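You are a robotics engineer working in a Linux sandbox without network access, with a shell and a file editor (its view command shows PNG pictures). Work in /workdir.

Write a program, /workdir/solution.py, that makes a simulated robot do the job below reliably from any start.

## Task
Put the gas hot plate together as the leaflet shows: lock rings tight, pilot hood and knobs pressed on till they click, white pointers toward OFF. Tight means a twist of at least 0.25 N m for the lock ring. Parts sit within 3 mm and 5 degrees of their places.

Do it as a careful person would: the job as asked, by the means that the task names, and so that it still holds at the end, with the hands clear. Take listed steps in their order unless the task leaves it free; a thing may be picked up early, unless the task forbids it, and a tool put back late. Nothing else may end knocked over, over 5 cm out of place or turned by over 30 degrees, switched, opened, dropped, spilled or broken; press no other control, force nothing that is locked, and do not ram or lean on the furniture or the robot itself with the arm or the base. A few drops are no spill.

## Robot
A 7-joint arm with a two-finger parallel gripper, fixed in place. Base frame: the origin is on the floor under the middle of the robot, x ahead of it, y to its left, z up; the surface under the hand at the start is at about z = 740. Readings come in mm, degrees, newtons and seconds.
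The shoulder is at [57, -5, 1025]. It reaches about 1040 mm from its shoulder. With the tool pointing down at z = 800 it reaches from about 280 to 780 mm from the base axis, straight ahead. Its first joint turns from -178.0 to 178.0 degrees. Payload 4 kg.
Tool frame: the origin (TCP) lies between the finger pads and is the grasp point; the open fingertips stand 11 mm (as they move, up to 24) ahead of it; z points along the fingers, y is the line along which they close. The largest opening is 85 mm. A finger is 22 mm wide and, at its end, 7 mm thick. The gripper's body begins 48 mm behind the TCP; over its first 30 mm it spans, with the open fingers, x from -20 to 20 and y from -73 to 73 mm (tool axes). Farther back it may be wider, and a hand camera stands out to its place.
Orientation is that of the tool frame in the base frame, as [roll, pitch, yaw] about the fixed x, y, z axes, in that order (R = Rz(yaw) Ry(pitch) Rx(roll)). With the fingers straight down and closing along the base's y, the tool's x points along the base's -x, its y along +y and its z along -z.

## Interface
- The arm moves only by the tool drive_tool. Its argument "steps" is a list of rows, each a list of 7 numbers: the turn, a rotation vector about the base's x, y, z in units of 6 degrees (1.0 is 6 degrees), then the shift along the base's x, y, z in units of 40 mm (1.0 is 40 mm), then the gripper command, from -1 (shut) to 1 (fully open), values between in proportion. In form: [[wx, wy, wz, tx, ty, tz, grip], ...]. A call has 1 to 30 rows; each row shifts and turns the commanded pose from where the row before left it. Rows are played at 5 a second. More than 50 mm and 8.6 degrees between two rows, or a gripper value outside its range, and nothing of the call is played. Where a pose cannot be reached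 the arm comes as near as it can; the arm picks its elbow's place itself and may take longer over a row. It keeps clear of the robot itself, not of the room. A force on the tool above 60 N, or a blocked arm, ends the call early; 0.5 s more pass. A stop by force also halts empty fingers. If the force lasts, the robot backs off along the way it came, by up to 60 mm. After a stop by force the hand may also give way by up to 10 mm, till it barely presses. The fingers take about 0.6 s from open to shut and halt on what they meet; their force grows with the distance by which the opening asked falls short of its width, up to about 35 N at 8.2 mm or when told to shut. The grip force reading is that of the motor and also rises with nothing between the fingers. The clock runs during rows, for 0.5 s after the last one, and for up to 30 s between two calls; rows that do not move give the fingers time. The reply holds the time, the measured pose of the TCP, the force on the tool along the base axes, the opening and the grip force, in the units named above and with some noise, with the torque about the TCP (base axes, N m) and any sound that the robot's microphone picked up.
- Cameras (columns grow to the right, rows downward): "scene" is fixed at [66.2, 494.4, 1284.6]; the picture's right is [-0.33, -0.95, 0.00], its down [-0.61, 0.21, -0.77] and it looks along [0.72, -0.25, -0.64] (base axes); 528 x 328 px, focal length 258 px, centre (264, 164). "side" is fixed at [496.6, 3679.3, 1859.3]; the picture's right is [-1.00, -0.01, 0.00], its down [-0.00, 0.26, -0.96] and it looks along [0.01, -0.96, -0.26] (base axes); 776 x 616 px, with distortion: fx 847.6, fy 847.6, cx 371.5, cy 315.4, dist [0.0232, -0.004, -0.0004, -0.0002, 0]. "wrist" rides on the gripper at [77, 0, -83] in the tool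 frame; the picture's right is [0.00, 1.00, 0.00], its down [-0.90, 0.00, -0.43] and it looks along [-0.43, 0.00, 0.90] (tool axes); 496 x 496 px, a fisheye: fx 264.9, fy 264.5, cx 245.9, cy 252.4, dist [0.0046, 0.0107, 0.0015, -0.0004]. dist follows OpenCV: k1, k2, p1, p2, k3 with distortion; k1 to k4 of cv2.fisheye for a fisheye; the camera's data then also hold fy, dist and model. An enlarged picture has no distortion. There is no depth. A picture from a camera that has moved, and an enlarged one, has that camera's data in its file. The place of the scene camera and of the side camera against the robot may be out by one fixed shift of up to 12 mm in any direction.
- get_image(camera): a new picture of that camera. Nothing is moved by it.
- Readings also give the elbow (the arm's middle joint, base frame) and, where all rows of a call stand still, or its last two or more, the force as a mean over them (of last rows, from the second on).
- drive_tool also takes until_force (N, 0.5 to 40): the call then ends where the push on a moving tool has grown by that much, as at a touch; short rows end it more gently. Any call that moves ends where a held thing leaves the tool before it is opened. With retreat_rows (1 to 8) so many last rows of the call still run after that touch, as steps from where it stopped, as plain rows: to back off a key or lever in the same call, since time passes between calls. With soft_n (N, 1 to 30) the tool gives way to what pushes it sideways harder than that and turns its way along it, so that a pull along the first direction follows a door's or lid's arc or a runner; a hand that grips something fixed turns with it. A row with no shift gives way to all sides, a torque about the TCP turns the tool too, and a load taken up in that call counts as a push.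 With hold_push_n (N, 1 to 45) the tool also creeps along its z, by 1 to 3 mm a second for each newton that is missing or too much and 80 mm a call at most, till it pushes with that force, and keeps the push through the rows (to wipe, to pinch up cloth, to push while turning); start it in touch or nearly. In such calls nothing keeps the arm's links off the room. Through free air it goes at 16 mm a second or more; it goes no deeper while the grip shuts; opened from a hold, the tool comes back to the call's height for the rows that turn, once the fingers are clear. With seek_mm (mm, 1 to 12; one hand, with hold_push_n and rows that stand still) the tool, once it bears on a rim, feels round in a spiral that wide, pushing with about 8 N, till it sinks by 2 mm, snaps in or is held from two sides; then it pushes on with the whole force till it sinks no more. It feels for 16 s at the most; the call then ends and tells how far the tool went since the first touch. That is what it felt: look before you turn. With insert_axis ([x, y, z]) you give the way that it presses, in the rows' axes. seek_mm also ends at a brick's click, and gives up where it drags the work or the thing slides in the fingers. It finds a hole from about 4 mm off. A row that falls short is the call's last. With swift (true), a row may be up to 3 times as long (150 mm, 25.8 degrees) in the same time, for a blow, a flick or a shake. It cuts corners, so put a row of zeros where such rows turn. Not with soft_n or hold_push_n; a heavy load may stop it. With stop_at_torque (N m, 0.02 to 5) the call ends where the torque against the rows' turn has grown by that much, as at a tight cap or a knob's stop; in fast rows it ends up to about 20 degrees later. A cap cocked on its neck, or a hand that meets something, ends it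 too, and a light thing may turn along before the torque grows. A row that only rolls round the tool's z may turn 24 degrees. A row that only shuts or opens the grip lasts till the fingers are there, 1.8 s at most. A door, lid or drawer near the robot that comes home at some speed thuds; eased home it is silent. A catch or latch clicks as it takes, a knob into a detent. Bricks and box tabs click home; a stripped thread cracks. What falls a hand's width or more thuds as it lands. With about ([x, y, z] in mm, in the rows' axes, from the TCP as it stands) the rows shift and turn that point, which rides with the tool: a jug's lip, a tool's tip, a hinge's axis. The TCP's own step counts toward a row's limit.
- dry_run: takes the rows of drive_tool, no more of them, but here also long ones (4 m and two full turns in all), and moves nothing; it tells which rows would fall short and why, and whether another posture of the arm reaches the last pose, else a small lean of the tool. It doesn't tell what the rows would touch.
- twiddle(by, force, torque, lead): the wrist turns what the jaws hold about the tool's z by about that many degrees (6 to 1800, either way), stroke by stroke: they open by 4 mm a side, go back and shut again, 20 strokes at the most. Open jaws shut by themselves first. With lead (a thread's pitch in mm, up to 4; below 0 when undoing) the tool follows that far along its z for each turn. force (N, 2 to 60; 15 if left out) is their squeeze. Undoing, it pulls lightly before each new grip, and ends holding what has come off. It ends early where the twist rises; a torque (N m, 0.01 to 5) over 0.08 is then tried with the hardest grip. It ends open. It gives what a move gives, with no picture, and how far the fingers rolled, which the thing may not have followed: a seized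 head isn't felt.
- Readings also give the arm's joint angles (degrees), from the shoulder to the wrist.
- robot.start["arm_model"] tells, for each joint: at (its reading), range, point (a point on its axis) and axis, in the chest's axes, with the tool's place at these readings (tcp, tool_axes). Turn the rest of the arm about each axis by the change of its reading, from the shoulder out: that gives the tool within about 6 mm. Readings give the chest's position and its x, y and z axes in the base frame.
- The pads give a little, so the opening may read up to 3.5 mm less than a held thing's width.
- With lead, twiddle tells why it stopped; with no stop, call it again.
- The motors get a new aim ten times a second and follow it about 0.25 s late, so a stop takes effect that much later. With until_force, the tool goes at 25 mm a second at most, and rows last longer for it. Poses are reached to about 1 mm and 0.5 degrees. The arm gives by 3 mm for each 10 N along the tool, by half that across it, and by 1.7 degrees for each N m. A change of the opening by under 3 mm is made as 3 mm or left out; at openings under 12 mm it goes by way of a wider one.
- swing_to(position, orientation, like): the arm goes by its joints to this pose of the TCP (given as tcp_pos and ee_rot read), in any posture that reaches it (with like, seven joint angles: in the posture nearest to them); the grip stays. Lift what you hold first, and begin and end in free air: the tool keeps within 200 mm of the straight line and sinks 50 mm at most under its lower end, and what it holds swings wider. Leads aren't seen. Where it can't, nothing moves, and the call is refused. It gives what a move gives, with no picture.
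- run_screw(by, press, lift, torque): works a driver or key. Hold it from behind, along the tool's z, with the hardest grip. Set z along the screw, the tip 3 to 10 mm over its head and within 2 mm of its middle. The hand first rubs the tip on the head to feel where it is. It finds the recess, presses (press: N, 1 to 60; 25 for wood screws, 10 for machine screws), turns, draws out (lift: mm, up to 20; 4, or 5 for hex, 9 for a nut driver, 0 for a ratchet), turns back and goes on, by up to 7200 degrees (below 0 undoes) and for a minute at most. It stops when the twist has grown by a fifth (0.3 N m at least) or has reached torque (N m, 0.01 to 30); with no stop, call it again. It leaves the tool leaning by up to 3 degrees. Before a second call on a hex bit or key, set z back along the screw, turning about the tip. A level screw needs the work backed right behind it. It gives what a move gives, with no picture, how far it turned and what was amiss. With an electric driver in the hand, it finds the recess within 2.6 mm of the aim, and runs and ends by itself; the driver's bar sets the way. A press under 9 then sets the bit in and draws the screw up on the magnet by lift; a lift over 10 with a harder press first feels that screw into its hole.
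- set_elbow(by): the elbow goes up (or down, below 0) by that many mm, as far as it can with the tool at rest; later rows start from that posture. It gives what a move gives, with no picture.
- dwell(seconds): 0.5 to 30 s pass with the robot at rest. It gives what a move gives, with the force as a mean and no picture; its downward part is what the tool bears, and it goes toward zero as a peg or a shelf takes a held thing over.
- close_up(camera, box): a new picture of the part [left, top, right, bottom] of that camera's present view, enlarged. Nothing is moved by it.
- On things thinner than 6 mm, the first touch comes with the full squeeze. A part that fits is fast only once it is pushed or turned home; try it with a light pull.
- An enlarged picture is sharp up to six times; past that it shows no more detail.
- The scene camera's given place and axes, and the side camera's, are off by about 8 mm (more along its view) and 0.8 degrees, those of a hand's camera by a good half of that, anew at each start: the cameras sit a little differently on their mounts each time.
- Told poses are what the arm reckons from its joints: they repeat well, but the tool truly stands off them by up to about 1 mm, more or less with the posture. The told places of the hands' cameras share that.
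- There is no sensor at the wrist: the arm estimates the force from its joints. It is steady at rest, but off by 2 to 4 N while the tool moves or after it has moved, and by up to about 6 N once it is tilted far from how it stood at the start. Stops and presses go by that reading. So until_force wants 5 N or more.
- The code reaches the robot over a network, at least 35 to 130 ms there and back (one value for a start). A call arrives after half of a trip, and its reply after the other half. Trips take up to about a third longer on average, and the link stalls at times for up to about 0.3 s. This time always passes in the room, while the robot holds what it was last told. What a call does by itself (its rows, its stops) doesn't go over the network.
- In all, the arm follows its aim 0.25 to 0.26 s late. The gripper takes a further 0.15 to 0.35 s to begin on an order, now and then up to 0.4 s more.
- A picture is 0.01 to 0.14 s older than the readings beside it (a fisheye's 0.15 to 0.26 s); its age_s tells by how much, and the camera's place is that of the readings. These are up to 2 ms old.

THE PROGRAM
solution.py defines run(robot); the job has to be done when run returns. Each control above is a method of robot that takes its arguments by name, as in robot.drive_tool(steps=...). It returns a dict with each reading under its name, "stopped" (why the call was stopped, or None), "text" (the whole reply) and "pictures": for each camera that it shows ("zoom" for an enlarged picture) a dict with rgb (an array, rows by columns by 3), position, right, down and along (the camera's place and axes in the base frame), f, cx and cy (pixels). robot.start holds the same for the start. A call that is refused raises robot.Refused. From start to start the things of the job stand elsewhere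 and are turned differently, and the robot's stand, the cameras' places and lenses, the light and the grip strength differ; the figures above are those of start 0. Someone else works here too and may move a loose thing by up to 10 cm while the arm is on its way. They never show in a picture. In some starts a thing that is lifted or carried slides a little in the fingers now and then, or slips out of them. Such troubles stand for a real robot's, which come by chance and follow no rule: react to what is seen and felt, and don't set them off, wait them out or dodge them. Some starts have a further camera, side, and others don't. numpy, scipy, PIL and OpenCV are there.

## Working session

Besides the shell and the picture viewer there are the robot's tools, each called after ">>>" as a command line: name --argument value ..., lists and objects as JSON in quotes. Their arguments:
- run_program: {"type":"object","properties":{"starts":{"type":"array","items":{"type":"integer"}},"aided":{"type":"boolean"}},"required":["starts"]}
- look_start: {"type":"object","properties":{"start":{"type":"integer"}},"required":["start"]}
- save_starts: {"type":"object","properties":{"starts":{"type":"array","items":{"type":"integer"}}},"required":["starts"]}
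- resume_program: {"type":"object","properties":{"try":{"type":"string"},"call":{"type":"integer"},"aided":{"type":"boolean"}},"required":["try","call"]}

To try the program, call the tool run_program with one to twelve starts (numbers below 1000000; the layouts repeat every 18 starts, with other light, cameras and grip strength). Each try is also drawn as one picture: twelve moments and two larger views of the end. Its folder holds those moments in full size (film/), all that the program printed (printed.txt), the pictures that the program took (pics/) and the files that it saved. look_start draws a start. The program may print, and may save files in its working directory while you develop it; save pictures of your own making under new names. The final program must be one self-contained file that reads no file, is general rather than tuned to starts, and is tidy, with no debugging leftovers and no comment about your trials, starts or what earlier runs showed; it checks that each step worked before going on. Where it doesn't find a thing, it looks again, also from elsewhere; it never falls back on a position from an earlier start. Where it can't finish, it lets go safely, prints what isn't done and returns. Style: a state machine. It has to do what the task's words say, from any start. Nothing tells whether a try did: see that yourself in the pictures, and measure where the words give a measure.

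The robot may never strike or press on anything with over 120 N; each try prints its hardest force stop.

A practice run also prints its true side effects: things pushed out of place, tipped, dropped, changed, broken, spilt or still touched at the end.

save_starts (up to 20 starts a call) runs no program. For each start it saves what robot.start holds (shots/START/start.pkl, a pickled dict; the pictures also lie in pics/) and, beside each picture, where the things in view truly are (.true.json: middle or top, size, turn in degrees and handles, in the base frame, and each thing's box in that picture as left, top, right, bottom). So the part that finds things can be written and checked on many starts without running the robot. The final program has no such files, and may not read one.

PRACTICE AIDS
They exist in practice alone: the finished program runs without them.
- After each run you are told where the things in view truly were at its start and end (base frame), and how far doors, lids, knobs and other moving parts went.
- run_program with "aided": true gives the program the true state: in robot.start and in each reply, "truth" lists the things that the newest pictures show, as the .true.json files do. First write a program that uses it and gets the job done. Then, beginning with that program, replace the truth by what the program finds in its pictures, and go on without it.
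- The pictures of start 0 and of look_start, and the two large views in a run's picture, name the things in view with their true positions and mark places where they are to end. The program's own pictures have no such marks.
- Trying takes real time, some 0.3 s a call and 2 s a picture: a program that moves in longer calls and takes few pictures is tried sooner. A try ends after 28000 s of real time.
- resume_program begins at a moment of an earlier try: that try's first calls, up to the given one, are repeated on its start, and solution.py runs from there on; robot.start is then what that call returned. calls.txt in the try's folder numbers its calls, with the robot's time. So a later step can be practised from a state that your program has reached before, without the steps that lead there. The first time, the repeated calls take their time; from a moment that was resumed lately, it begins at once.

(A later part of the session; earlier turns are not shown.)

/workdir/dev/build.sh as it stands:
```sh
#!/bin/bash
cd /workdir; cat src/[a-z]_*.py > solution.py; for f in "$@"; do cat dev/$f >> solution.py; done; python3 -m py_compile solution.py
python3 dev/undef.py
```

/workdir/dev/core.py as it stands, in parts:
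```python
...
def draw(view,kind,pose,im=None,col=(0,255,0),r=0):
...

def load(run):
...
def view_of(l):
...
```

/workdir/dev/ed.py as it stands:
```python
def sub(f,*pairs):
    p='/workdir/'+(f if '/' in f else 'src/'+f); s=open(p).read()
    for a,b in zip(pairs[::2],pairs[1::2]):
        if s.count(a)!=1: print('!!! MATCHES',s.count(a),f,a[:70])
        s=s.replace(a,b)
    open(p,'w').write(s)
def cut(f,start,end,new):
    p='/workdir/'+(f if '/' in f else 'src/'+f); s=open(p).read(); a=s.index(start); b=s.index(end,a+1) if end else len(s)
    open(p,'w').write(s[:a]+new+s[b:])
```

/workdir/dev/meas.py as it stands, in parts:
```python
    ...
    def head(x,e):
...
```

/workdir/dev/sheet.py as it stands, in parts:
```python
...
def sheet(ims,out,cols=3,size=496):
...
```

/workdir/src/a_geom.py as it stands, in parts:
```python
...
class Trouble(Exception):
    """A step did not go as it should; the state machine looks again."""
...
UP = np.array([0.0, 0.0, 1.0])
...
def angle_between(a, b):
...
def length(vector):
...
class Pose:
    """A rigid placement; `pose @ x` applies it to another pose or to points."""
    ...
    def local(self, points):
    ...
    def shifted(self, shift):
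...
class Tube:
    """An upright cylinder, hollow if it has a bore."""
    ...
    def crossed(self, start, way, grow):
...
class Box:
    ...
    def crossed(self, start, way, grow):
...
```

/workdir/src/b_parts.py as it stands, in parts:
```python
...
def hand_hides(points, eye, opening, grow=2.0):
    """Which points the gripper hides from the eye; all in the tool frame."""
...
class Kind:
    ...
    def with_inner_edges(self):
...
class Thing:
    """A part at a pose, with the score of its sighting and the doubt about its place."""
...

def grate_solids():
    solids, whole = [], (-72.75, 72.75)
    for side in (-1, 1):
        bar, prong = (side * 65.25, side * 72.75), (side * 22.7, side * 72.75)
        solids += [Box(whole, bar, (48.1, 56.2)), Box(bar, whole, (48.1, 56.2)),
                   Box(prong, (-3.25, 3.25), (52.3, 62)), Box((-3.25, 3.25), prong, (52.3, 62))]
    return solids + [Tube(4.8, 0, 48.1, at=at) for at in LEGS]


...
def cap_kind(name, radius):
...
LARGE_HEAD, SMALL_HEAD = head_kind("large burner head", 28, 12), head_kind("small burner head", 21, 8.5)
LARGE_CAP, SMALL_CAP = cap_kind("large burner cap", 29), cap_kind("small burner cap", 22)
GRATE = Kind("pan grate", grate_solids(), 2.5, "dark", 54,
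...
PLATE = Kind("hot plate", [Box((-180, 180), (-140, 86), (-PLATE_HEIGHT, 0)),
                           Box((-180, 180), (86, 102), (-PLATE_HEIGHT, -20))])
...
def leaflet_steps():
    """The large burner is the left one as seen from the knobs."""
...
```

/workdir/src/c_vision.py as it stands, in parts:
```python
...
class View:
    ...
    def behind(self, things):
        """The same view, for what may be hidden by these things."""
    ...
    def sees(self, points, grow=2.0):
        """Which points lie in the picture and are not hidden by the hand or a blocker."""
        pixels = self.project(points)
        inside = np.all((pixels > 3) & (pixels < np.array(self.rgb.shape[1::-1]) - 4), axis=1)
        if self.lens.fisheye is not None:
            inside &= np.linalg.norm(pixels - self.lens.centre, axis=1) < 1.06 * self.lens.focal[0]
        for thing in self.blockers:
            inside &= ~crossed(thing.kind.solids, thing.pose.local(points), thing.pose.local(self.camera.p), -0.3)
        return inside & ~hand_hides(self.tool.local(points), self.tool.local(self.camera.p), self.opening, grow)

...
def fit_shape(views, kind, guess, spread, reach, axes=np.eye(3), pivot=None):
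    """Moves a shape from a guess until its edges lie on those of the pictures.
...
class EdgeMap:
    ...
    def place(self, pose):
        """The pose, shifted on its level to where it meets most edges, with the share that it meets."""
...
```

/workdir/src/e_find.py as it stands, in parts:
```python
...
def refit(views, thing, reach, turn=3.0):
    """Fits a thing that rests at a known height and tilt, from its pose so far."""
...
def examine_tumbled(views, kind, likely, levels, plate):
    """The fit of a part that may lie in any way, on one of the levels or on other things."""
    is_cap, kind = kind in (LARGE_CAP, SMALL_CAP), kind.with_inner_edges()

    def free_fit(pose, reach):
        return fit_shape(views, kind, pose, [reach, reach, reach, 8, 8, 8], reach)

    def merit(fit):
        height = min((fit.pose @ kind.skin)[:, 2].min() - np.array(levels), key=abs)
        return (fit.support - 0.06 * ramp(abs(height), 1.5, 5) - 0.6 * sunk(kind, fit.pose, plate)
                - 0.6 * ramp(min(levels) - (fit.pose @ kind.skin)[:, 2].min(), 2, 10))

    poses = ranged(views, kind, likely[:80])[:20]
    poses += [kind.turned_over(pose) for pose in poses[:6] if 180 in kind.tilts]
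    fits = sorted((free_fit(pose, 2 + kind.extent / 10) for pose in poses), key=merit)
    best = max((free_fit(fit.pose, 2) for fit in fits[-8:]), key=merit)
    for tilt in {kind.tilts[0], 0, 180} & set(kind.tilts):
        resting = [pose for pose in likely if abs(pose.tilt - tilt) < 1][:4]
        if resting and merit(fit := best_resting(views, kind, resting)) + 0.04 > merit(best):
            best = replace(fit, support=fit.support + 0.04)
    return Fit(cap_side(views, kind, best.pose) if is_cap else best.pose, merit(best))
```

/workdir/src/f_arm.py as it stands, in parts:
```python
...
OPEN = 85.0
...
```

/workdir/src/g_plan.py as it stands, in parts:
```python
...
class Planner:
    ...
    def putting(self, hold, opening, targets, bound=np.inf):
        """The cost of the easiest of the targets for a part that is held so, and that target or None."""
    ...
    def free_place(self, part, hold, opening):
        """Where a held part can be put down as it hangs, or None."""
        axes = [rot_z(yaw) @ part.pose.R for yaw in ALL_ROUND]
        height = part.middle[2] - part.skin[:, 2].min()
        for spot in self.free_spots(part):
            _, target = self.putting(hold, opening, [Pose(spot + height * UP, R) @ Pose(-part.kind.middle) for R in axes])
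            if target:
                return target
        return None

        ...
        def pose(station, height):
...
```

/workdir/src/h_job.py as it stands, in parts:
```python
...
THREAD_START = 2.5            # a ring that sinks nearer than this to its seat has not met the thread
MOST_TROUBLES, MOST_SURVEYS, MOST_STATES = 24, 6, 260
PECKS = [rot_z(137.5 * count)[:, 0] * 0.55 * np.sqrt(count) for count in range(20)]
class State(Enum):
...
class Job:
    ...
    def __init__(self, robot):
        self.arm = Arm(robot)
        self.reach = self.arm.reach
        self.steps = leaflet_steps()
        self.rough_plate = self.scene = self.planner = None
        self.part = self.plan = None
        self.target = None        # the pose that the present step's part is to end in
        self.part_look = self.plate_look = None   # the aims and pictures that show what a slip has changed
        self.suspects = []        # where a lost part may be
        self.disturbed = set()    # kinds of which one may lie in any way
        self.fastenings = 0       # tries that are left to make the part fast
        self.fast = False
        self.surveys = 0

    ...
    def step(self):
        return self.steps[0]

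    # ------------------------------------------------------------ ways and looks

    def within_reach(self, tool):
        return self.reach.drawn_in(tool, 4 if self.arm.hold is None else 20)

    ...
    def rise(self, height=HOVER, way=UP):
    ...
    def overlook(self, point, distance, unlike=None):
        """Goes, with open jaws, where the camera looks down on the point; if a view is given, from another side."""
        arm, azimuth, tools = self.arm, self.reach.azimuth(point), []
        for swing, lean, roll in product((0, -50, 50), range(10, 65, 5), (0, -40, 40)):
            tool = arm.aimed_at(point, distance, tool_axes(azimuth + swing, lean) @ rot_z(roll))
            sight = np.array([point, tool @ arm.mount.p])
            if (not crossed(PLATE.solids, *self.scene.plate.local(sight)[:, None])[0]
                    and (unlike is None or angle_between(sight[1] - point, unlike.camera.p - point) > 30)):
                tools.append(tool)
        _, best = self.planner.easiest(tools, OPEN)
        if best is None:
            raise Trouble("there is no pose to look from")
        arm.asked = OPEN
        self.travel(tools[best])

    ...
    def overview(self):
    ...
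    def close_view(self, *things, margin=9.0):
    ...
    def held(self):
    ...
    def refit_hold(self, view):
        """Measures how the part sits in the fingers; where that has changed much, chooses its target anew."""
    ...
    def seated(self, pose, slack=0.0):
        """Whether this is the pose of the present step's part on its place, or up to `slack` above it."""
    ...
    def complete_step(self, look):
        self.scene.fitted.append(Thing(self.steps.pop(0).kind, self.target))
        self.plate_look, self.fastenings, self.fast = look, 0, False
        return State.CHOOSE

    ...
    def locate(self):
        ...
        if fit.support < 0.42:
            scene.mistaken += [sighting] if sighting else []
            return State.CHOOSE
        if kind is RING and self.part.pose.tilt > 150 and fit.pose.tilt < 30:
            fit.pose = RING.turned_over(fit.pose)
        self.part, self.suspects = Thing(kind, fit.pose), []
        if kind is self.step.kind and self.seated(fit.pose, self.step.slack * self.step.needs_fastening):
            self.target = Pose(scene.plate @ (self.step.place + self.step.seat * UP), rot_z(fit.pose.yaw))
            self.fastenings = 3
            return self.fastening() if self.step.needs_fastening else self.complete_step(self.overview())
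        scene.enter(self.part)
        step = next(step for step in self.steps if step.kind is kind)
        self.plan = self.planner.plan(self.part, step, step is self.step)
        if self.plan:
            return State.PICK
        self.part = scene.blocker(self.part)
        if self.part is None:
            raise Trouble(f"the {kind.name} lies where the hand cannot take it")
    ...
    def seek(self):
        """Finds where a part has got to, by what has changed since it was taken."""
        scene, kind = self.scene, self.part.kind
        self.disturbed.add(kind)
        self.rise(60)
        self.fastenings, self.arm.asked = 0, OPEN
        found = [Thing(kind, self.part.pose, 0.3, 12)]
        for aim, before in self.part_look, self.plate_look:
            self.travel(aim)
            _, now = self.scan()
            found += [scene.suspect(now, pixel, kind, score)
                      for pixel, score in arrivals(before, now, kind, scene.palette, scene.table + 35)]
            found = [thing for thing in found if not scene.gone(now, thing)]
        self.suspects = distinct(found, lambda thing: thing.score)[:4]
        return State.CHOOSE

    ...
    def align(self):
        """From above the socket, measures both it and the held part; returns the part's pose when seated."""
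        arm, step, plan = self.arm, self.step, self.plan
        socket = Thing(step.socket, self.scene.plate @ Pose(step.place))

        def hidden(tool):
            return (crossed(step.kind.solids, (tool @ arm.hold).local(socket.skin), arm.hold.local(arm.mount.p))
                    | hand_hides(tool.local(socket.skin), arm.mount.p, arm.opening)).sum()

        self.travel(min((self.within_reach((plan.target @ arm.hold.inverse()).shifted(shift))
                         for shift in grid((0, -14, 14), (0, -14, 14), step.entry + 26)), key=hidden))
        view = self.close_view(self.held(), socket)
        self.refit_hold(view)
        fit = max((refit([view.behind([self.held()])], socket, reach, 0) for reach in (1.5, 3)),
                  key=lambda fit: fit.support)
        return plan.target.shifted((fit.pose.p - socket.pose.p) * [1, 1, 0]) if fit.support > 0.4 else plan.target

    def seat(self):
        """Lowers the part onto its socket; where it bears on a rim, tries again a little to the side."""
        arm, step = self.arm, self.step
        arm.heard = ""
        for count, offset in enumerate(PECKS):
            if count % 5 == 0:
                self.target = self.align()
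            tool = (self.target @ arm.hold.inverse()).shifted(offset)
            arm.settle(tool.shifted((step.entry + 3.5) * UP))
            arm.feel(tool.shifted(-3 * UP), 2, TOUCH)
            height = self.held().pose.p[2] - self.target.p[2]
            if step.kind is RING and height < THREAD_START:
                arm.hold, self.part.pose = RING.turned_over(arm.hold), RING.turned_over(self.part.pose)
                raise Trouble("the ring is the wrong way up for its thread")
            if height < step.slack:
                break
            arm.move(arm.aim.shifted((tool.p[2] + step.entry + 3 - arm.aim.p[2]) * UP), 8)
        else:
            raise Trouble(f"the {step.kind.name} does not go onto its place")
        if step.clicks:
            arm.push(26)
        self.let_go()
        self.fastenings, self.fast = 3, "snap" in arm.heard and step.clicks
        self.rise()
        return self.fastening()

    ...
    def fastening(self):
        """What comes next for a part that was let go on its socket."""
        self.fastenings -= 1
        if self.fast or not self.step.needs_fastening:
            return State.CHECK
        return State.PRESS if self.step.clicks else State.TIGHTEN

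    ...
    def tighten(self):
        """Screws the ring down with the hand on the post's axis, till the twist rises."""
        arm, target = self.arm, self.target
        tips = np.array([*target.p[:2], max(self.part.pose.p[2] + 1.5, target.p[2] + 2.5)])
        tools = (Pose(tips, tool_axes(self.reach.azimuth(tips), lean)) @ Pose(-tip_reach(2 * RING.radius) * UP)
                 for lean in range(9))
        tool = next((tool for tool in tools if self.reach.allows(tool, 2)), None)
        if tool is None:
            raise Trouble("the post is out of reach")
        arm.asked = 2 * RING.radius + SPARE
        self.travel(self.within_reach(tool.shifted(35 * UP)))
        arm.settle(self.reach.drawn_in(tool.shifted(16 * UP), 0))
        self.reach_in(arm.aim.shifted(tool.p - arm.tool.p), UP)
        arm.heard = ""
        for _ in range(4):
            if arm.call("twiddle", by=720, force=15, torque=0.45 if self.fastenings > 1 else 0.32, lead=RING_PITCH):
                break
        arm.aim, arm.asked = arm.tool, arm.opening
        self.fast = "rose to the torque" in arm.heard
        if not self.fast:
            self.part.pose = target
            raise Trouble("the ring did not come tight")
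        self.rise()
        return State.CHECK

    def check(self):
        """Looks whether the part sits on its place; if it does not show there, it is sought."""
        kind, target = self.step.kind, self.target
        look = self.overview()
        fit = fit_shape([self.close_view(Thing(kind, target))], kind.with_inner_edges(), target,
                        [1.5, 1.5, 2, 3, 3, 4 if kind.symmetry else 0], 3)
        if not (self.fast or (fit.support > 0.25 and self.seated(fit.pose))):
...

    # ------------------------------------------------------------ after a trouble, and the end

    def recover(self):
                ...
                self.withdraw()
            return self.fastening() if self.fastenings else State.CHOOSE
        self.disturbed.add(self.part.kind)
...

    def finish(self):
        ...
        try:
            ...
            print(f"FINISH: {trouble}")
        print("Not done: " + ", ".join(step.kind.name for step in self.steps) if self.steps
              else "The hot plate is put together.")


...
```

View /tmp/s.png

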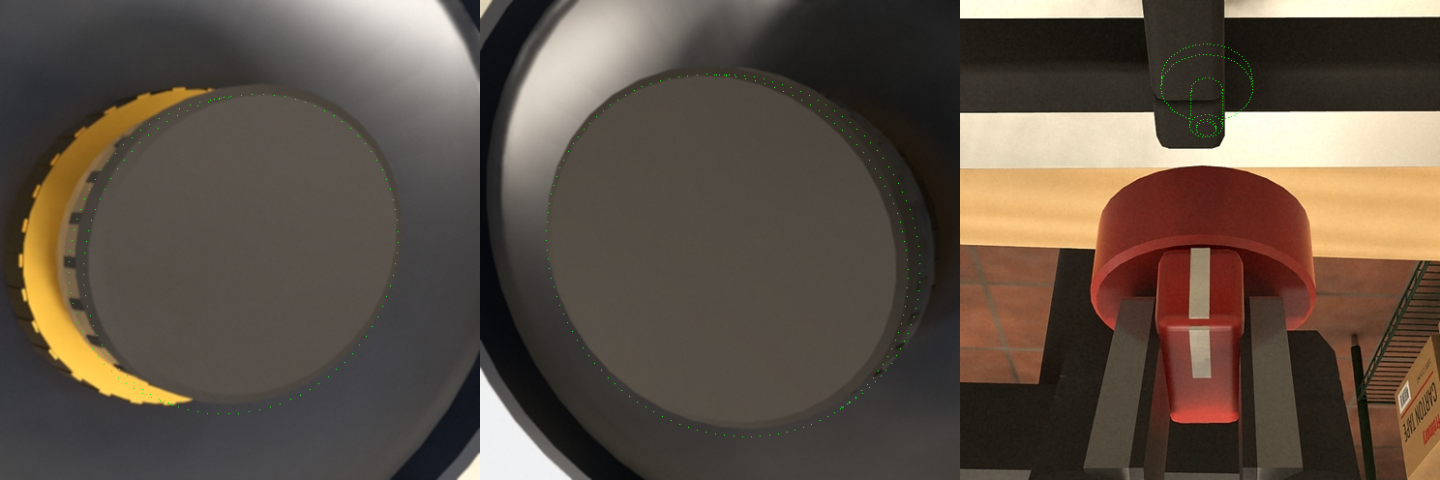

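```bash
cd /workdir/dev; cat > tchk.py <<'E'
exec(open('/workdir/dev/core.py').read())
steps=leaflet_steps(); res={}
for d in sorted(glob.glob('/workdir/runs/02[01]_*')):
    L=load(d)
    for l in L:
        st=l['st']
        if not(l['tag'] in('check cap','check head') and 'dist' not in l['cam'] or l['tag'] in('check cap','check head') and l['cam'].get('model')!='fisheye'): continue
        n=13-st['left']; pos=l['tag']=='check cap'; step=steps[n if pos else n+2]; v=view_of(l)
        p=Pose(*st['target']).shifted(0 if pos else 17*UP); k=step.kind.with_inner_edges()
        for g in 1,2,3:
            w=copy(v); w.rgb=v.rgb*g
            f=fit_shape([w],k,p,[1.5,1.5,2,3,3,0],3)
            off=length(f.pose@k.middle-Pose(*st['plate'])@(step.place+step.seat*UP+k.middle))
            res.setdefault((pos,g),[]).append((f.support,off,f.pose.tilt))
for k,v in sorted(res.items()):
    v=np.array(v); print(k,len(v),'support',np.percentile(v[:,0],[0,5,25,50,95,100]),'off',np.percentile(v[:,1],[0,50,95,100]),'tilt',v[:,2].max().round(1))
E
python3 tchk.py
```

```text
(False, 1) 36 support [0.15 0.21 0.24 0.26 0.32 0.32] off [0.33 0.86 1.09 1.18] tilt 1.2
(False, 2) 36 support [0.19 0.25 0.28 0.32 0.39 0.42] off [0.33 0.89 1.08 1.17] tilt 1.4
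(False, 3) 36 support [0.23 0.28 0.3  0.37 0.51 0.55] off [0.28 0.87 1.06 1.18] tilt 1.5
(True, 1) 36 support [0.3  0.42 0.64 0.76 0.86 0.87] off [0.66 1.26 1.82 1.96] tilt 4.3
(True, 2) 36 support [0.37 0.5  0.83 0.89 0.94 0.94] off [0.52 1.28 1.85 2.02] tilt 4.3
(True, 3) 36 support [0.48 0.58 0.9  0.92 0.95 0.96] off [0.69 1.3  1.84 2.03] tilt 4.3
```

```bash
cd /workdir/dev; cat > tchk.py <<'E'
exec(open('/workdir/dev/core.py').read())
steps=leaflet_steps(); res={}; ims=[]
for d in sorted(glob.glob('/workdir/runs/02[01]_*'))+sorted(glob.glob('/workdir/runs/019_*')):
    L=load(d)
    for l in L:
        st=l['st']
        if not(l['tag'] in('check cap','check head') and l['cam'].get('model')!='fisheye'): continue
        n=13-st['left']; pos=l['tag']=='check cap'; step=steps[n if pos else n+2]; v=view_of(l)
        p=Pose(*st['target']).shifted(0 if pos else 17*UP); k=step.kind
        def add(name,f,p): res.setdefault((name,pos),[]).append((f.support,length(f.pose.p-p.p),f.pose.tilt))
        add('free',f0:=fit_shape([v],k.with_inner_edges(),p,[1.5,1.5,2,3,3,0],3),p)
        add('rest',refit([v],Thing(k.with_inner_edges(),p),3),p)
        r=k.radius; k2=replace(k,solids=[Tube(r,7.2,13.0),Tube(r-1.4,13,14.4)],colour='grey')
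        add('chamfer',f:=fit_shape([v],k2,p,[1.5,1.5,2,3,3,0],3),p)
        add('socket',refit([v],Thing(step.socket,p.shifted(-17*UP)),3),p.shifted(-17*UP))
        if pos and f0.support<.55: ims.append(draw(v,k.with_inner_edges(),f0.pose))
for k,v in sorted(res.items()):
    v=np.array(v); print(k,len(v),'support',np.percentile(v[:,0],[0,5,25,50,95,100]),'off',np.percentile(v[:,1],[0,50,95,100]),'tilt',v[:,2].max().round(1))
sheet(ims[:6],'/tmp/s.png',3,440)
E
python3 tchk.py
```

```text
('chamfer', False) 44 support [0.14 0.14 0.16 0.19 0.22 0.24] off [0.15 0.6  1.04 1.12] tilt 1.8
('chamfer', True) 44 support [0.27 0.4  0.61 0.67 0.77 0.79] off [0.14 1.11 1.63 1.88] tilt 3.2
('free', False) 44 support [0.15 0.22 0.24 0.26 0.32 0.34] off [0.27 0.83 1.07 1.19] tilt 1.3
('free', True) 44 support [0.3  0.41 0.68 0.77 0.86 0.87] off [0.53 1.26 1.86 2.04] tilt 4.3
('rest', False) 44 support [0.2  0.22 0.24 0.27 0.32 0.33] off [0.29 1.02 1.32 1.39] tilt 0.0
('rest', True) 44 support [0.25 0.33 0.59 0.7  0.83 0.84] off [0.2  1.11 1.46 1.64] tilt 0.0
('socket', False) 44 support [0.88 0.91 0.92 0.93 0.96 0.97] off [0.07 0.4  0.8  0.94] tilt 0.0
('socket', True) 44 support [0.19 0.2  0.23 0.26 0.3  0.32] off [0.01 0.49 0.93 1.35] tilt 0.0
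```

View /tmp/s.png

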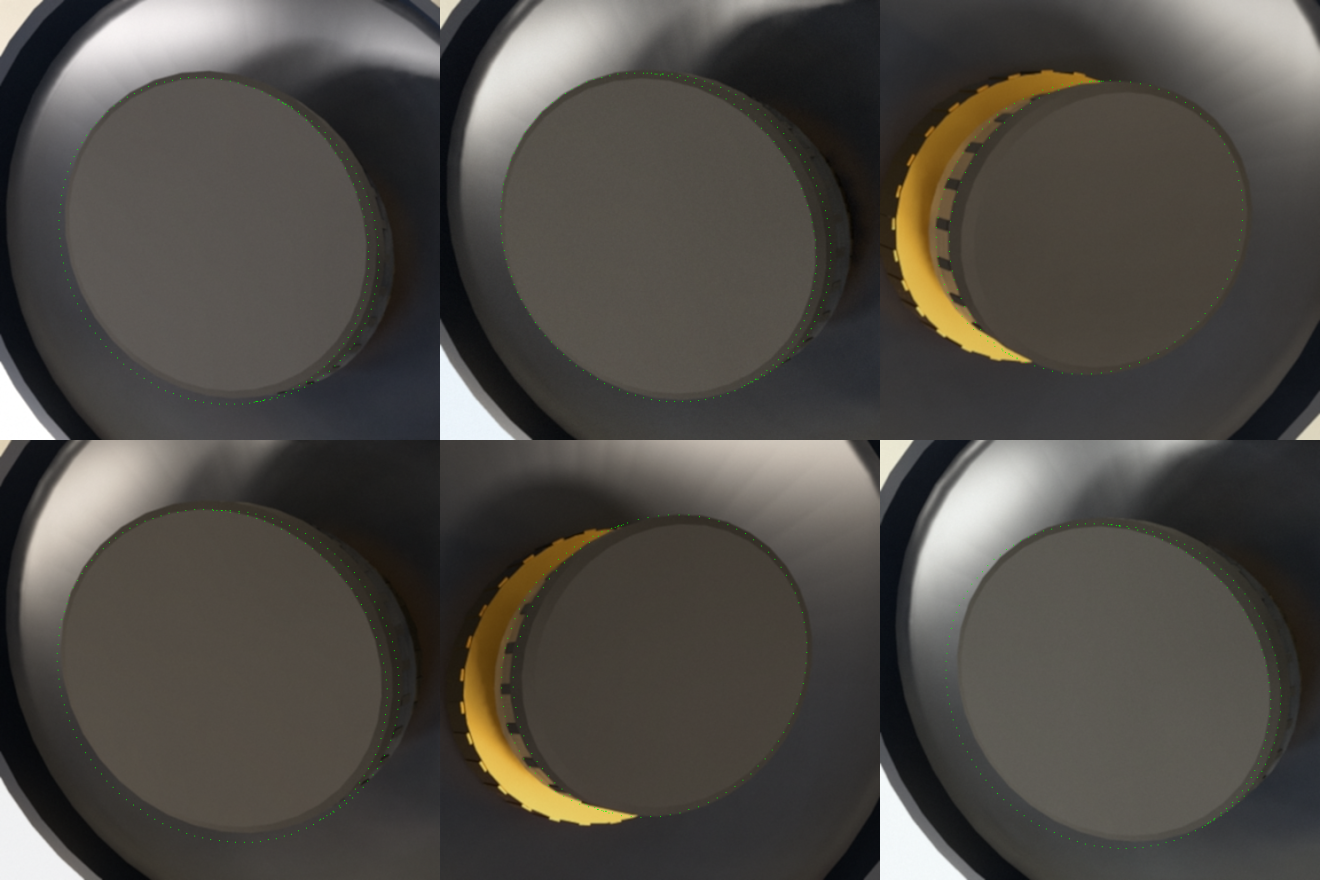

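```bash
cd /workdir/dev; python3 - <<'E'
from ed import *
sub('b_parts.py','LARGE_CAP, SMALL_CAP = cap_kind(','CAPS = LARGE_CAP, SMALL_CAP = cap_kind(')
sub('e_find.py','kind in (LARGE_CAP, SMALL_CAP), kind','kind in CAPS, kind')
sub('b_parts.py','''def grate_solids():''','''def blocked(things, points, eye):
    """Which of the points the things hide from the eye."""
    hidden = np.zeros(len(points), bool)
    for thing in things:
        hidden |= crossed(thing.kind.solids, thing.pose.local(points), thing.pose.local(eye), -0.3)
    return hidden


def grate_solids():''')
sub('c_vision.py','''        for thing in self.blockers:
            inside &= ~crossed(thing.kind.solids, thing.pose.local(points), thing.pose.local(self.camera.p), -0.3)
''','''        inside &= ~blocked(self.blockers, points, self.camera.p)
''')
sub('h_job.py','''            sight = np.array([point, tool @ arm.mount.p])
            if (not crossed(PLATE.solids, *self.scene.plate.local(sight)[:, None])[0]
                    and (unlike is None or angle_between(sight[1] - point, unlike.camera.p - point) > 30)):
''','''            eye = tool @ arm.mount.p
            if (not blocked([self.scene.body], [point], eye).any()
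                    and (unlike is None or angle_between(eye - point, unlike.camera.p - point) > 30)):
''','''        return self.steps[0]
''','''        return self.steps[0]

    @property
    def socket(self):
        return Thing(self.step.socket, self.scene.plate @ Pose(self.step.place))
''','''        arm, step, plan = self.arm, self.step, self.plan
        socket = Thing(step.socket, self.scene.plate @ Pose(step.place))

        def hidden(tool):
            return (crossed(step.kind.solids, (tool @ arm.hold).local(socket.skin), arm.hold.local(arm.mount.p))
                    | hand_hides(''','''        arm, step, plan, socket = self.arm, self.step, self.plan, self.socket

        def hidden(tool):
            return (blocked([Thing(step.kind, tool @ arm.hold), *self.scene.fitted], socket.skin, tool @ arm.mount.p)
                    | hand_hides(''','''refit([view.behind([self.held()])], socket, reach, 0) for reach in (1.5, 3)),
                  key=lambda fit: fit.support)''','''refit([view], socket, reach, 0) for reach in (1.5, 3)), key=lambda fit: fit.support)''',
'''        self.refit_hold(view)
        fit = max''','''        self.refit_hold(view)
        view = view.behind([self.held(), *self.scene.fitted])
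        fit = max''')
cut('h_job.py','    def check(self):','    # ------------------------------------------------------------ after a trouble','''    def shows_seated(self):
        """Whether the part shows on its place; a cap is faint against its bowl, and also has to hide its head."""
        kind = self.step.kind.with_inner_edges()
        views = [self.close_view(Thing(kind, self.target))]
        if self.step.kind in CAPS:
            fit = refit(views, Thing(kind, self.target), 3)
            return fit.support > 0.15 and self.seated(fit.pose) and refit(views, self.socket, 3).support < 0.55
        fit = fit_shape(views, kind, self.target, [1.5, 1.5, 2, 3, 3, 4 if kind.symmetry else 0], 3)
        return fit.support > 0.3 and self.seated(fit.pose)

    def check(self):
        """A step is done when its part has clicked or come tight, or else shows on its place."""
        look = self.overview()
        if self.fast or self.shows_seated():
            return self.complete_step(look)
        print(f"The {self.step.kind.name} does not show on its place.")
        return State.SEEK

''')
sub('g_plan.py','''            _, target = self.putting(hold, opening, [Pose(spot + height * UP, R) @ Pose(-part.kind.middle) for R in axes])
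''','''            poses = [Pose(spot + height * UP, R) @ Pose(-part.kind.middle) for R in axes]
            _, target = self.putting(hold, opening, poses)
''')
E
sed -n '/def check/,/return State.SEEK/p;/def press/,/return State.CHECK/p' ../src/h_job.py | head -40
```

```text
    def press(self):
        """Presses on the part's top with shut fingers."""
        arm, top = self.arm, self.target @ (self.part.kind.top * UP)
        tools = [Pose(top, tool_axes(self.reach.azimuth(top), lean) @ rot_z(roll)) @ Pose(-tip_reach(0) * UP)
                 for lean in range(0, 33, 4) for roll in (0, -45, 45, -90, 90)]
        _, best = self.planner.easiest(tools, 0)
        if best is None:
            raise Trouble("the fitted part is out of reach")
        arm.asked, arm.heard = 0, ""
        self.travel(self.within_reach(tools[best].shifted(30 * UP)))
        arm.settle(tools[best].shifted(12 * UP))
        if arm.feel(tools[best].shifted(-8 * UP), 2, TOUCH):
            arm.push(38)
        self.fast = "snap" in arm.heard
        self.rise()
        return State.CHECK
    def check(self):
        """A step is done when its part has clicked or come tight, or else shows on its place."""
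        look = self.overview()
        if self.fast or self.shows_seated():
            return self.complete_step(look)
        print(f"The {self.step.kind.name} does not show on its place.")
        return State.SEEK
```

```bash
cd /workdir/dev; python3 - <<'E'
from ed import *
sub('h_job.py','MOST_TROUBLES, MOST_SURVEYS, MOST_STATES = 24, 6, 260','MOST_FASTENINGS, MOST_TROUBLES, MOST_SURVEYS, MOST_STATES = 3, 24, 6, 260',
'''        self.fastenings = 0       # tries that are left to make the part fast
        self.fast = False
''','''        self.fastenings = None    # tries that are left to make the part fast, once it is on its socket
        self.fast = False
        self.unsure = []          # fitted parts that neither clicked nor came tight
''',
'''        self.plate_look, self.fastenings, self.fast = look, 0, False
''','''        self.plate_look, self.fastenings, self.fast = look, None, False
''',
'''            self.fastenings = 3
''','''            self.fastenings = MOST_FASTENINGS
''',
'self.fastenings, self.arm.asked = 0, OPEN','self.fastenings, self.arm.asked = None, OPEN',
'self.fastenings, self.fast = 3, "snap"','self.fastenings, self.fast = MOST_FASTENINGS, "snap"',
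'''        self.fastenings -= 1
        if self.fast or not self.step.needs_fastening:
            return State.CHECK
''','''        if self.fast or not self.step.needs_fastening or not self.fastenings:
            return State.CHECK
        self.fastenings -= 1
''',
'''        self.fast = "snap" in arm.heard
        self.rise()
        return State.CHECK
''','''        self.fast = "snap" in arm.heard
        self.rise()
        return self.fastening()
''',
'''        if not self.fast:
            self.part.pose = target
            raise Trouble("the ring did not come tight")
        self.rise()
        return State.CHECK
''','''        self.part.pose = target
        self.rise()
        return self.fastening()
''',
'''        if self.fast or self.shows_seated():
            return self.complete_step(look)
        print(f"The {self.step.kind.name} does not show on its place.")
        return State.SEEK
''','''        if not (self.fast or self.shows_seated()):
            print(f"The {self.step.kind.name} does not show on its place.")
            return State.SEEK
        if self.step.needs_fastening and not self.fast:
            self.unsure.append(self.step.kind.name)
        return self.complete_step(look)
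''',
'return self.fastening() if self.fastenings else State.CHOOSE','return State.CHOOSE if self.fastenings is None else self.fastening()',
'''        print("Not done: " + ", ".join(step.kind.name for step in self.steps) if self.steps
              else "The hot plate is put together.")
''','''        undone = [f"{name} (on its place, but maybe not fast)" for name in self.unsure]
        undone += [step.kind.name for step in self.steps]
        print("Not done: " + ", ".join(undone) if undone else "The hot plate is put together.")
''')
E
cd ..; sed -i 's/^SEED=1; DROP_KINDS=\[..\]; FLIP_FIRST=True/SEED=2; DROP_KINDS=[""]; FLIP_FIRST=False/' dev/drop.py; tail -7 dev/drop.py | head -2; dev/build.sh dbg.py drop.py
```

```text
SEED=2; DROP_KINDS=[""]; FLIP_FIRST=False
_locate=Job.locate
```

>>> run_program --starts '[58,64,67,71]' --aided true

```text
start 58: the program ran to its end; ended at 2071 s after 1038 calls; force stops 0; side effects: none; picture: runs/022_start58/film.png
truly, at the start (base frame, mm): gas hot plate middle [741.0, -15.0, 786.0], turned 86.0 degrees; drip bowl middle [519.0, 281.0, 748.0], turned -85.0 degrees; large burner head middle [538.0, -116.0, 752.0], turned -64.0 degrees; large burner cap middle [497.0, 91.0, 747.0], turned -8.0 degrees; pan grate middle [766.0, 365.0, 771.0], turned -53.0 degrees; drip bowl middle [541.0, -286.0, 748.0], turned -89.0 degrees; small burner head middle [482.0, 163.0, 752.0], turned -83.0 degrees; small burner cap middle [514.0, -30.0, 747.0], turned -22.0 degrees; pan grate middle [755.0, -394.0, 771.0], turned 56.0 degrees; lock ring middle [614.0, 399.0, 746.0], turned -162.0 degrees; gas knob middle [495.0, 433.0, 753.0], turned 87.0 degrees; lock ring middle [546.0, -483.0, 746.0], turned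 19.0 degrees; gas knob middle [536.0, -411.0, 753.0], turned 166.0 degrees; pilot hood middle [474.0, -193.0, 749.0], turned 52.0 degrees
truly, at the end (base frame, mm): gas hot plate middle [741.0, -15.0, 786.0], turned 86.0 degrees; drip bowl middle [717.0, -106.0, 818.0], turned -124.0 degrees; large burner head middle [715.0, -106.0, 832.0], turned -52.0 degrees; large burner cap middle [715.0, -106.0, 844.0], turned 167.0 degrees; pan grate middle [730.0, 78.0, 833.0], turned -94.0 degrees; drip bowl middle [729.0, 78.0, 818.0], turned -78.0 degrees; small burner head middle [730.0, 78.0, 832.0], turned 86.0 degrees; small burner cap middle [731.0, 78.0, 844.0], turned -12.0 degrees; pan grate middle [717.0, -106.0, 833.0], turned 176.0 degrees; lock ring middle [729.0, 78.0, 819.0], turned -59.0 degrees; gas knob middle [841.0, 70.0, 827.0], turned 86.0 degrees; lock ring middle [716.0, -106.0, 819.0], turned 73.0 degrees; pilot hood middle [723.0, -14.0, 825.0], turned 103.0 degrees
SEAT: the part has slipped from the fingers
SEAT: the part has slipped from the fingers
SEAT: the part has slipped from the fingers
SEAT: the part has slipped from the fingers
SEAT: the part has slipped from the fingers
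SEAT: the part has slipped from the fingers
SEAT: the part has slipped from the fingers
SEAT: the part has slipped from the fingers
SEAT: the part has slipped from the fingers
SEAT: the part has slipped from the fingers
SEAT: the part has slipped from the fingers
SEAT: the part has slipped from the fingers
SEAT: the part has slipped from the fingers
SEAT: the part has slipped from the fingers
PICK: the gas knob does not sit well in the fingers
SEAT: the part has slipped from the fingers
The hot plate is put together.

start 64: the program ran to its end; ended at 2251 s after 1199 calls; force stops 0; side effects: none; picture: runs/022_start64/film.png
truly, at the start (base frame, mm): gas hot plate middle [488.0, -438.0, 786.0], turned -140.0 degrees; drip bowl middle [607.0, -80.0, 748.0], turned -139.0 degrees; large burner head middle [235.0, -411.0, 752.0], turned -135.0 degrees; large burner cap middle [407.0, -238.0, 747.0], turned -145.0 degrees; pan grate middle [730.0, -240.0, 771.0], turned 20.0 degrees; drip bowl middle [201.0, -556.0, 748.0], turned -112.0 degrees; small burner head middle [502.0, -168.0, 752.0], turned -119.0 degrees; small burner cap middle [288.0, -357.0, 747.0], turned 15.0 degrees; pan grate middle [295.0, -716.0, 771.0], turned -40.0 degrees; lock ring middle [915.0, -176.0, 746.0], turned 58.0 degrees; gas knob middle [731.0, -8.0, 753.0], turned -150.0 degrees; lock ring middle [17.0, -690.0, 746.0], turned -94.0 degrees; gas knob middle [117.0, -720.0, 753.0], turned -61.0 degrees; pilot hood middle [332.0, -291.0, 749.0], turned -13.0 degrees
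truly, at the end (base frame, mm): gas hot plate middle [488.0, -438.0, 786.0], turned -140.0 degrees; drip bowl middle [570.0, -392.0, 818.0], turned 112.0 degrees; large burner head middle [570.0, -393.0, 832.0], turned 5.0 degrees; large burner cap middle [570.0, -393.0, 844.0], turned 164.0 degrees; pan grate middle [570.0, -391.0, 833.0], turned -50.0 degrees; drip bowl middle [429.0, -511.0, 818.0], turned -39.0 degrees; small burner head middle [429.0, -510.0, 832.0], turned -116.0 degrees; small burner cap middle [430.0, -510.0, 844.0], turned 42.0 degrees; pan grate middle [429.0, -510.0, 833.0], turned 40.0 degrees; lock ring middle [570.0, -392.0, 819.0], turned 21.0 degrees; gas knob middle [498.0, -307.0, 827.0], turned -140.0 degrees; lock ring middle [429.0, -511.0, 819.0], turned -67.0 degrees; gas knob middle [309.0, -451.0, 823.0], turned -127.0 degrees; pilot hood middle [499.0, -451.0, 825.0], turned -32.0 degrees
SEAT: the part has slipped from the fingers
SEAT: the part has slipped from the fingers
PICK: the drip bowl does not sit well in the fingers
SEAT: the part has slipped from the fingers
SEAT: the part has slipped from the fingers
SEAT: the part has slipped from the fingers
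SEAT: the part has slipped from the fingers
SEAT: the part has slipped from the fingers
SEAT: the part has slipped from the fingers
SEAT: the part has slipped from the fingers
SEAT: the part has slipped from the fingers
PICK: the part has slipped from the fingers
SEAT: the part has slipped from the fingers
SEAT: the part has slipped from the fingers
SEAT: the part has slipped from the fingers
The hot plate is put together.

start 67: the program ran to its end; ended at 2070 s after 1094 calls; force stops 0; side effects: none; picture: runs/022_start67/film.png
truly, at the start (base frame, mm): gas hot plate middle [614.0, 311.0, 786.0], turned -51.0 degrees; drip bowl middle [295.0, 411.0, 748.0], turned -52.0 degrees; large burner head middle [541.0, 60.0, 752.0], turned -21.0 degrees; large burner cap middle [423.0, 197.0, 747.0], turned 103.0 degrees; pan grate middle [422.0, 607.0, 771.0], turned 124.0 degrees; drip bowl middle [746.0, 55.0, 748.0], turned -41.0 degrees; small burner head middle [361.0, 289.0, 752.0], turned -93.0 degrees; small burner cap middle [500.0, 141.0, 747.0], turned -16.0 degrees; pan grate middle [901.0, 173.0, 771.0], turned 122.0 degrees; lock ring middle [271.0, 644.0, 746.0], turned 132.0 degrees; gas knob middle [236.0, 523.0, 753.0], turned -167.0 degrees; lock ring middle [991.0, -40.0, 746.0], turned 83.0 degrees; gas knob middle [654.0, -41.0, 753.0], turned -106.0 degrees; pilot hood middle [277.0, 287.0, 749.0], turned -115.0 degrees
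truly, at the end (base frame, mm): gas hot plate middle [614.0, 312.0, 786.0], turned -51.0 degrees; drip bowl middle [571.0, 394.0, 818.0], turned -76.0 degrees; large burner head middle [570.0, 394.0, 832.0], turned 50.0 degrees; large burner cap middle [571.0, 394.0, 844.0], turned 124.0 degrees; pan grate middle [570.0, 394.0, 833.0], turned 129.0 degrees; drip bowl middle [687.0, 251.0, 818.0], turned 14.0 degrees; small burner head middle [687.0, 251.0, 832.0], turned -75.0 degrees; small burner cap middle [687.0, 252.0, 844.0], turned -124.0 degrees; pan grate middle [687.0, 252.0, 833.0], turned 129.0 degrees; lock ring middle [570.0, 394.0, 819.0], turned 29.0 degrees; gas knob middle [483.0, 323.0, 827.0], turned -51.0 degrees; lock ring middle [687.0, 252.0, 819.0], turned -67.0 degrees; gas knob middle [600.0, 181.0, 827.0], turned -51.0 degrees; pilot hood middle [628.0, 323.0, 825.0], turned -137.0 degrees
SEAT: the part has slipped from the fingers
SEAT: the part has slipped from the fingers
PICK: the drip bowl is not where it was
SEAT: the part has slipped from the fingers
PICK: the drip bowl does not sit well in the fingers
SEAT: the part has slipped from the fingers
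SEAT: the part has slipped from the fingers
SEAT: the ring is the wrong way up for its thread
LOCATE: the arm fell short
RECOVER: the arm fell short
RECOVER: the arm fell short
RECOVER: the arm fell short
RECOVER: the arm fell short
RECOVER: the arm fell short
RECOVER: the arm fell short
RECOVER: the arm fell short
RECOVER: the arm fell short
RECOVER: the arm fell short
RECOVER: the arm fell short
RECOVER: the arm fell short
RECOVER: the arm fell short
RECOVER: the arm fell short
RECOVER: the arm fell short
RECOVER: the arm fell short
RECOVER: the arm fell short
RECOVER: the arm fell short
RECOVER: the arm fell short
RECOVER: the arm fell short
RECOVER: the arm fell short
SEAT: the part has slipped from the fingers
SEAT: the part has slipped from the fingers
SEAT: the part has slipped from the fingers
SEAT: the part has slipped from the fingers
SET_ASIDE: stopped in row 23: the held thing left the tool; the commanded pose is now the measured one
PICK: the small burner cap is not where it was
SEAT: the part has slipped from the fingers
PICK: the part has slipped from the fingers
SEAT: the part has slipped from the fingers
SEAT: the part has slipped from the fingers
SEAT: the part has slipped from the fingers
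LOCATE: there is no pose to look from
The hot plate is put together.

start 71: the program ran to its end; ended at 3746 s after 2358 calls; force stops 0; side effects: none; picture: runs/022_start71/film.png
truly, at the start (base frame, mm): gas hot plate middle [706.0, 105.0, 786.0], turned -92.0 degrees; drip bowl middle [579.0, 406.0, 748.0], turned -95.0 degrees; large burner head middle [631.0, -290.0, 752.0], turned 85.0 degrees; large burner cap middle [518.0, 150.0, 747.0], turned 48.0 degrees; pan grate middle [775.0, 424.0, 771.0], turned -37.0 degrees; drip bowl middle [615.0, -168.0, 748.0], turned -104.0 degrees; small burner head middle [507.0, 262.0, 752.0], turned 58.0 degrees; small burner cap middle [519.0, -20.0, 747.0], turned 179.0 degrees; pan grate middle [788.0, -307.0, 771.0], turned -91.0 degrees; lock ring middle [698.0, 577.0, 746.0], turned 170.0 degrees; gas knob middle [498.0, 522.0, 753.0], turned -175.0 degrees; lock ring middle [529.0, -303.0, 746.0], turned -175.0 degrees; gas knob middle [760.0, -122.0, 753.0], turned -81.0 degrees; pilot hood middle [483.0, 359.0, 749.0], turned -134.0 degrees
truly, at the end (base frame, mm): gas hot plate middle [706.0, 105.0, 786.0], turned -92.0 degrees; drip bowl middle [727.0, 197.0, 818.0], turned -113.0 degrees; large burner head middle [727.0, 197.0, 832.0], turned 92.0 degrees; large burner cap middle [727.0, 198.0, 844.0], turned -147.0 degrees; pan grate middle [775.0, 424.0, 771.0], turned -37.0 degrees; drip bowl middle [721.0, 13.0, 818.0], turned -77.0 degrees; small burner head middle [724.0, 13.0, 844.0], turned 145.0 degrees; small burner cap middle [726.0, 13.0, 863.0], turned -147.0 degrees; pan grate middle [788.0, -307.0, 771.0], turned -91.0 degrees; lock ring middle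 [726.0, 197.0, 819.0], turned 37.0 degrees; gas knob middle [498.0, 522.0, 753.0], turned -175.0 degrees; lock ring middle [721.0, 13.0, 819.0], turned -85.0 degrees; gas knob middle [760.0, -122.0, 753.0], turned -81.0 degrees; pilot hood middle [724.0, 105.0, 825.0], turned 83.0 degrees
SEAT: the part has slipped from the fingers
SEAT: the part has slipped from the fingers
SEAT: the part has slipped from the fingers
PICK: stopped in row 6: the held thing left the tool; the commanded pose is now the measured one
SEAT: the part has slipped from the fingers
PICK: stopped in row 5: the held thing left the tool; the commanded pose is now the measured one
SEAT: the part has slipped from the fingers
SEAT: the part has slipped from the fingers
SEAT: the part has slipped from the fingers
PICK: stopped in row 6: the held thing left the tool; the commanded pose is now the measured one
SEAT: the part has slipped from the fingers
SEAT: the part has slipped from the fingers
SET_ASIDE: stopped in row 4: the held thing left the tool; the commanded pose is now the measured one
SEAT: the arm fell short
SEAT: the arm fell short
SET_ASIDE: the arm fell short
SEAT: the arm fell short
SEAT: the arm fell short
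SEAT: the arm fell short
SEAT: the arm fell short
RECOVER: the arm fell short
SEAT: stopped in row 6: the held thing left the tool; the commanded pose is now the measured one
SEAT: the arm fell short
SEAT: the arm fell short
SEAT: the arm fell short
RECOVER: the arm fell short
SEAT: the arm fell short
SEAT: the arm fell short
SEAT: the arm fell short
SEAT: the arm fell short
SEAT: the arm fell short
SEAT: the arm fell short
SEAT: the arm fell short
SEAT: the arm fell short
SEAT: the arm fell short
RECOVER: the arm fell short
SEAT: the arm fell short
SEAT: the arm fell short
RECOVER: the arm fell short
SEAT: the arm fell short
RECOVER: the arm fell short
SEAT: the arm fell short
SEAT: the arm fell short
RECOVER: the arm fell short
SEAT: the arm fell short
SEAT: the arm fell short
SEAT: the arm fell short
SEAT: the arm fell short
RECOVER: the arm fell short
SET_ASIDE: stopped in row 15: the held thing left the tool; the commanded pose is now the measured one
SEAT: the arm fell short
SEAT: the arm fell short
SEAT: the arm fell short
SET_ASIDE: the arm fell short
SEAT: the arm fell short
SEAT: the arm fell short
SEAT: the arm fell short
SEAT: the arm fell short
SEAT: the arm fell short
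SEAT: the arm fell short
Not done: small burner cap, pan grate, pan grate, gas knob, gas knob
```

```bash
cd /workdir; python3 dev/dsumm.py 022 250 | cut -c1-260
```

```text
== 022_start58 ['FINISH  #1036 t=2066.8']
   HOOD [p21 s0.75 t89/90 f738 e1] A90:3 [p27 s0.82 t90/90 f738 e1] FIT0:14 -> CHECK pilot hood
   BOWL [p42 s0.95 t0/0 f740 e1] FIT0:0 !rt_has_slipped_from_fingers SEEK [p50 s0.91 t0/0 f740 e1] FIT0:0 -> CHECK drip bowl
   BOWL [p67 s0.91 t0/0 f740 e1] FIT0:0 -> CHECK drip bowl
   RING [p83 s0.89 t0/0 f740 e0] FIT0:0 -> CHECK lock ring
   RING [p99 s0.92 t24/24 f806 e0] FIT0:1 -> CHECK lock ring
   HEAD [p114 s0.84 t2/1 f814 e0] FIT0:0 -> CHECK large burner head
   HEAD [p130 s0.75 t178/180 f740 e1] A75:23 [p136 s0.67 t42/42 f728 e1] FIT0:3 -> CHECK small burner head
   CAP [p152 s0.80 t180/180 f740 e0] A75:24 [p158 s0.82 t2/0 f740 e1] FIT0:0 -> CHECK large burner cap
   CAP [p174 s0.96 t1/0 f740 e1] FIT0:0 -> CHECK small burner cap
   GRATE [p190 s0.79 t32/32 f739 e0] FIT0:3 -> CHECK pan grate
   GRATE [p207 s0.92 t0/0 f740 e0] FIT0:1 !rt_has_slipped_from_fingers SEEK [p215 s0.89 t0/0 f740 e0] FIT0:1 -> CHECK pan grate
   KNOB [p231 s0.69 t90/90 f733 e0] A45:13 !oes_not_sit_well_in_fingers [p237 s0.66 t84/84 f733 e1] A0:12 [p243 s0.81 t0/0 f740 e1] FIT0:3 -> CHECK gas knob
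   KNOB [p259 s0.68 t12/12 f858 e0] FIT0:5 -> CHECK gas knob
== 022_start64 ['FINISH  #1198 t=2244.7']
   HOOD [p21 s0.85 t89/90 f738 e1] A90:5 [p27 s0.77 t90/90 f738 e1] FIT0:13 -> CHECK pilot hood
   BOWL [p42 s0.84 t18/18 f802 e1] FIT0:1 !oes_not_sit_well_in_fingers [p48 s0.94 t0/0 f740 e1] FIT0:0 -> CHECK drip bowl
   BOWL [p65 s0.74 t43/43 f728 e1] FIT0:3 -> CHECK drip bowl
   RING [p81 s0.96 t0/0 f740 e0] [p83 s0.84 t0/0 f740 e0] A0:0 [p89 s0.94 t0/0 f740 e0] FIT0:2 -> CHECK lock ring
   RING [p105 s0.95 t0/0 f740 e0] FIT0:0 -> CHECK lock ring
   HEAD [p120 s0.84 t163/163 f737 e0] A75:16 [p126 s0.98 t0/0 f740 e0] FIT0:0 -> CHECK large burner head
   HEAD [p142 s0.73 t3/0 f810 e1] FIT0:0 -> CHECK small burner head
   CAP [p158 s0.84 t180/180 f740 e1] A65:37 [p164 s0.92 t0/0 f740 e1] FIT0:0 -> CHECK large burner cap
   CAP [p180 s0.99 t0/0 f740 e1] FIT0:0 -> CHECK small burner cap
   GRATE [p196 s0.93 t0/0 f740 e0] FIT0:0 -> CHECK pan grate
   NATURAL [p212 s0.91 t0/0 f740 e0] FIT0:1 ->    DROPPED pan grate at [ 363.
   GRATE [p220 s0.82 t32/32 f739 e1] FIT0:4 -> CHECK pan grate
   KNOB [p236 s0.91 t0/0 f740 e1] A0:2 [p242 s0.84 t0/0 f740 e1] FIT0:2 -> CHECK gas knob
   KNOB -> GIVEUP gas knob
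== 022_start67 ['FINISH  #1092 t=2066.1']
   HOOD [p26 s0.87 t0/0 f810 e1] FIT0:0 -> CHECK pilot hood
   BOWL [p41 s0.94 t0/0 f740 e1] FIT0:0 -> CHECK drip bowl
   BOWL [p62 s0.72 t40/40 f725 e1] FIT0:3 !oes_not_sit_well_in_fingers [p68 s0.91 t0/0 f740 e1] FIT0:0 -> CHECK drip bowl
   RING [p84 s0.98 t0/0 f740 e1] FIT0:0 -> CHECK lock ring
   RING [p100 s0.89 t0/180 f740 e1] FIT0:0 !wrong_way_up_for_its_thread [p107 s0.96 t0/None fNone e99] A65:31 !arm_fell_short !arm_fell_short !arm_fell_short !arm_fell_short !arm_fell_short !arm_fell_short !arm_fell_short !arm_fell_short !arm_fell_short -> CHE
   HEAD [p128 s0.85 t35/35 f794 e1] FIT0:2 -> CHECK large burner head
   HEAD [p144 s0.88 t34/34 f805 e1] FIT0:2 -> CHECK small burner head
   CAP [p160 s0.96 t0/0 f740 e1] FIT0:0 -> CHECK large burner cap
   CAP [p176 s0.73 t179/180 f740 e1] A65:42 !ed_pose_is_now_measured_one SEEK [p184 s0.96 t0/0 f740 e1] FIT0:2 !ner_cap_is_not_where_it_was [p189 s0.97 t1/0 f740 e1] FIT0:3 -> CHECK small burner cap
   GRATE [p205 s0.88 t0/0 f740 e1] FIT0:0 -> CHECK pan grate
   NATURAL [p221 s0.88 t0/0 f740 e1] FIT0:5 ->    DROPPED pan grate at [845.1
   GRATE [p229 s0.84 t0/0 f740 e2] FIT0:3 -> CHECK pan grate
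   KNOB [p245 s0.81 t0/0 f740 e1] FIT0:2 -> CHECK gas knob
   KNOB !ere_is_no_pose_to_look_from [p261 s0.83 t0/0 f810 e1] FIT0:0 -> CHECK gas knob
== 022_start71 ['FINISH small burner cap #2353 t=3737.1']
   HOOD [p23 s0.77 t90/88 f737 e0] FIT0:20 -> CHECK pilot hood
   BOWL [p38 s0.93 t0/0 f740 e1] FIT0:0 -> CHECK drip bowl
   BOWL [p55 s0.92 t0/0 f740 e1] FIT0:0 -> CHECK drip bowl
   RING [p78 s0.82 t34/35 f808 e0] FIT0:2 -> CHECK lock ring
   RING [p101 s0.78 t20/20 f816 e1] FIT0:1 -> CHECK lock ring
   HEAD [p116 s0.86 t33/33 f806 e0] FIT0:2 -> CHECK large burner head
   HEAD [p132 s0.68 t29/150 f810 e10] FIT0:1 -> CHECK small burner head
   CAP [p155 s0.84 t180/180 f740 e1] A65:33 [p161 s0.94 t0/0 f740 e1] FIT0:0 -> CHECK large burner cap
   CAP [p177 s0.82 t180/180 f740 e1] A75:20 !ed_pose_is_now_measured_one SEEK [p185 s0.93 t1/0 f740 e1] FIT0:0 !arm_fell_short [p192 s0.97 t0/0 f740 e1] FIT0:0 !arm_fell_short !arm_fell_short [p199 s0.96 t0/0 f740 e1] FIT0:0 !arm_fell_short [p206 s0.94  -> END
```

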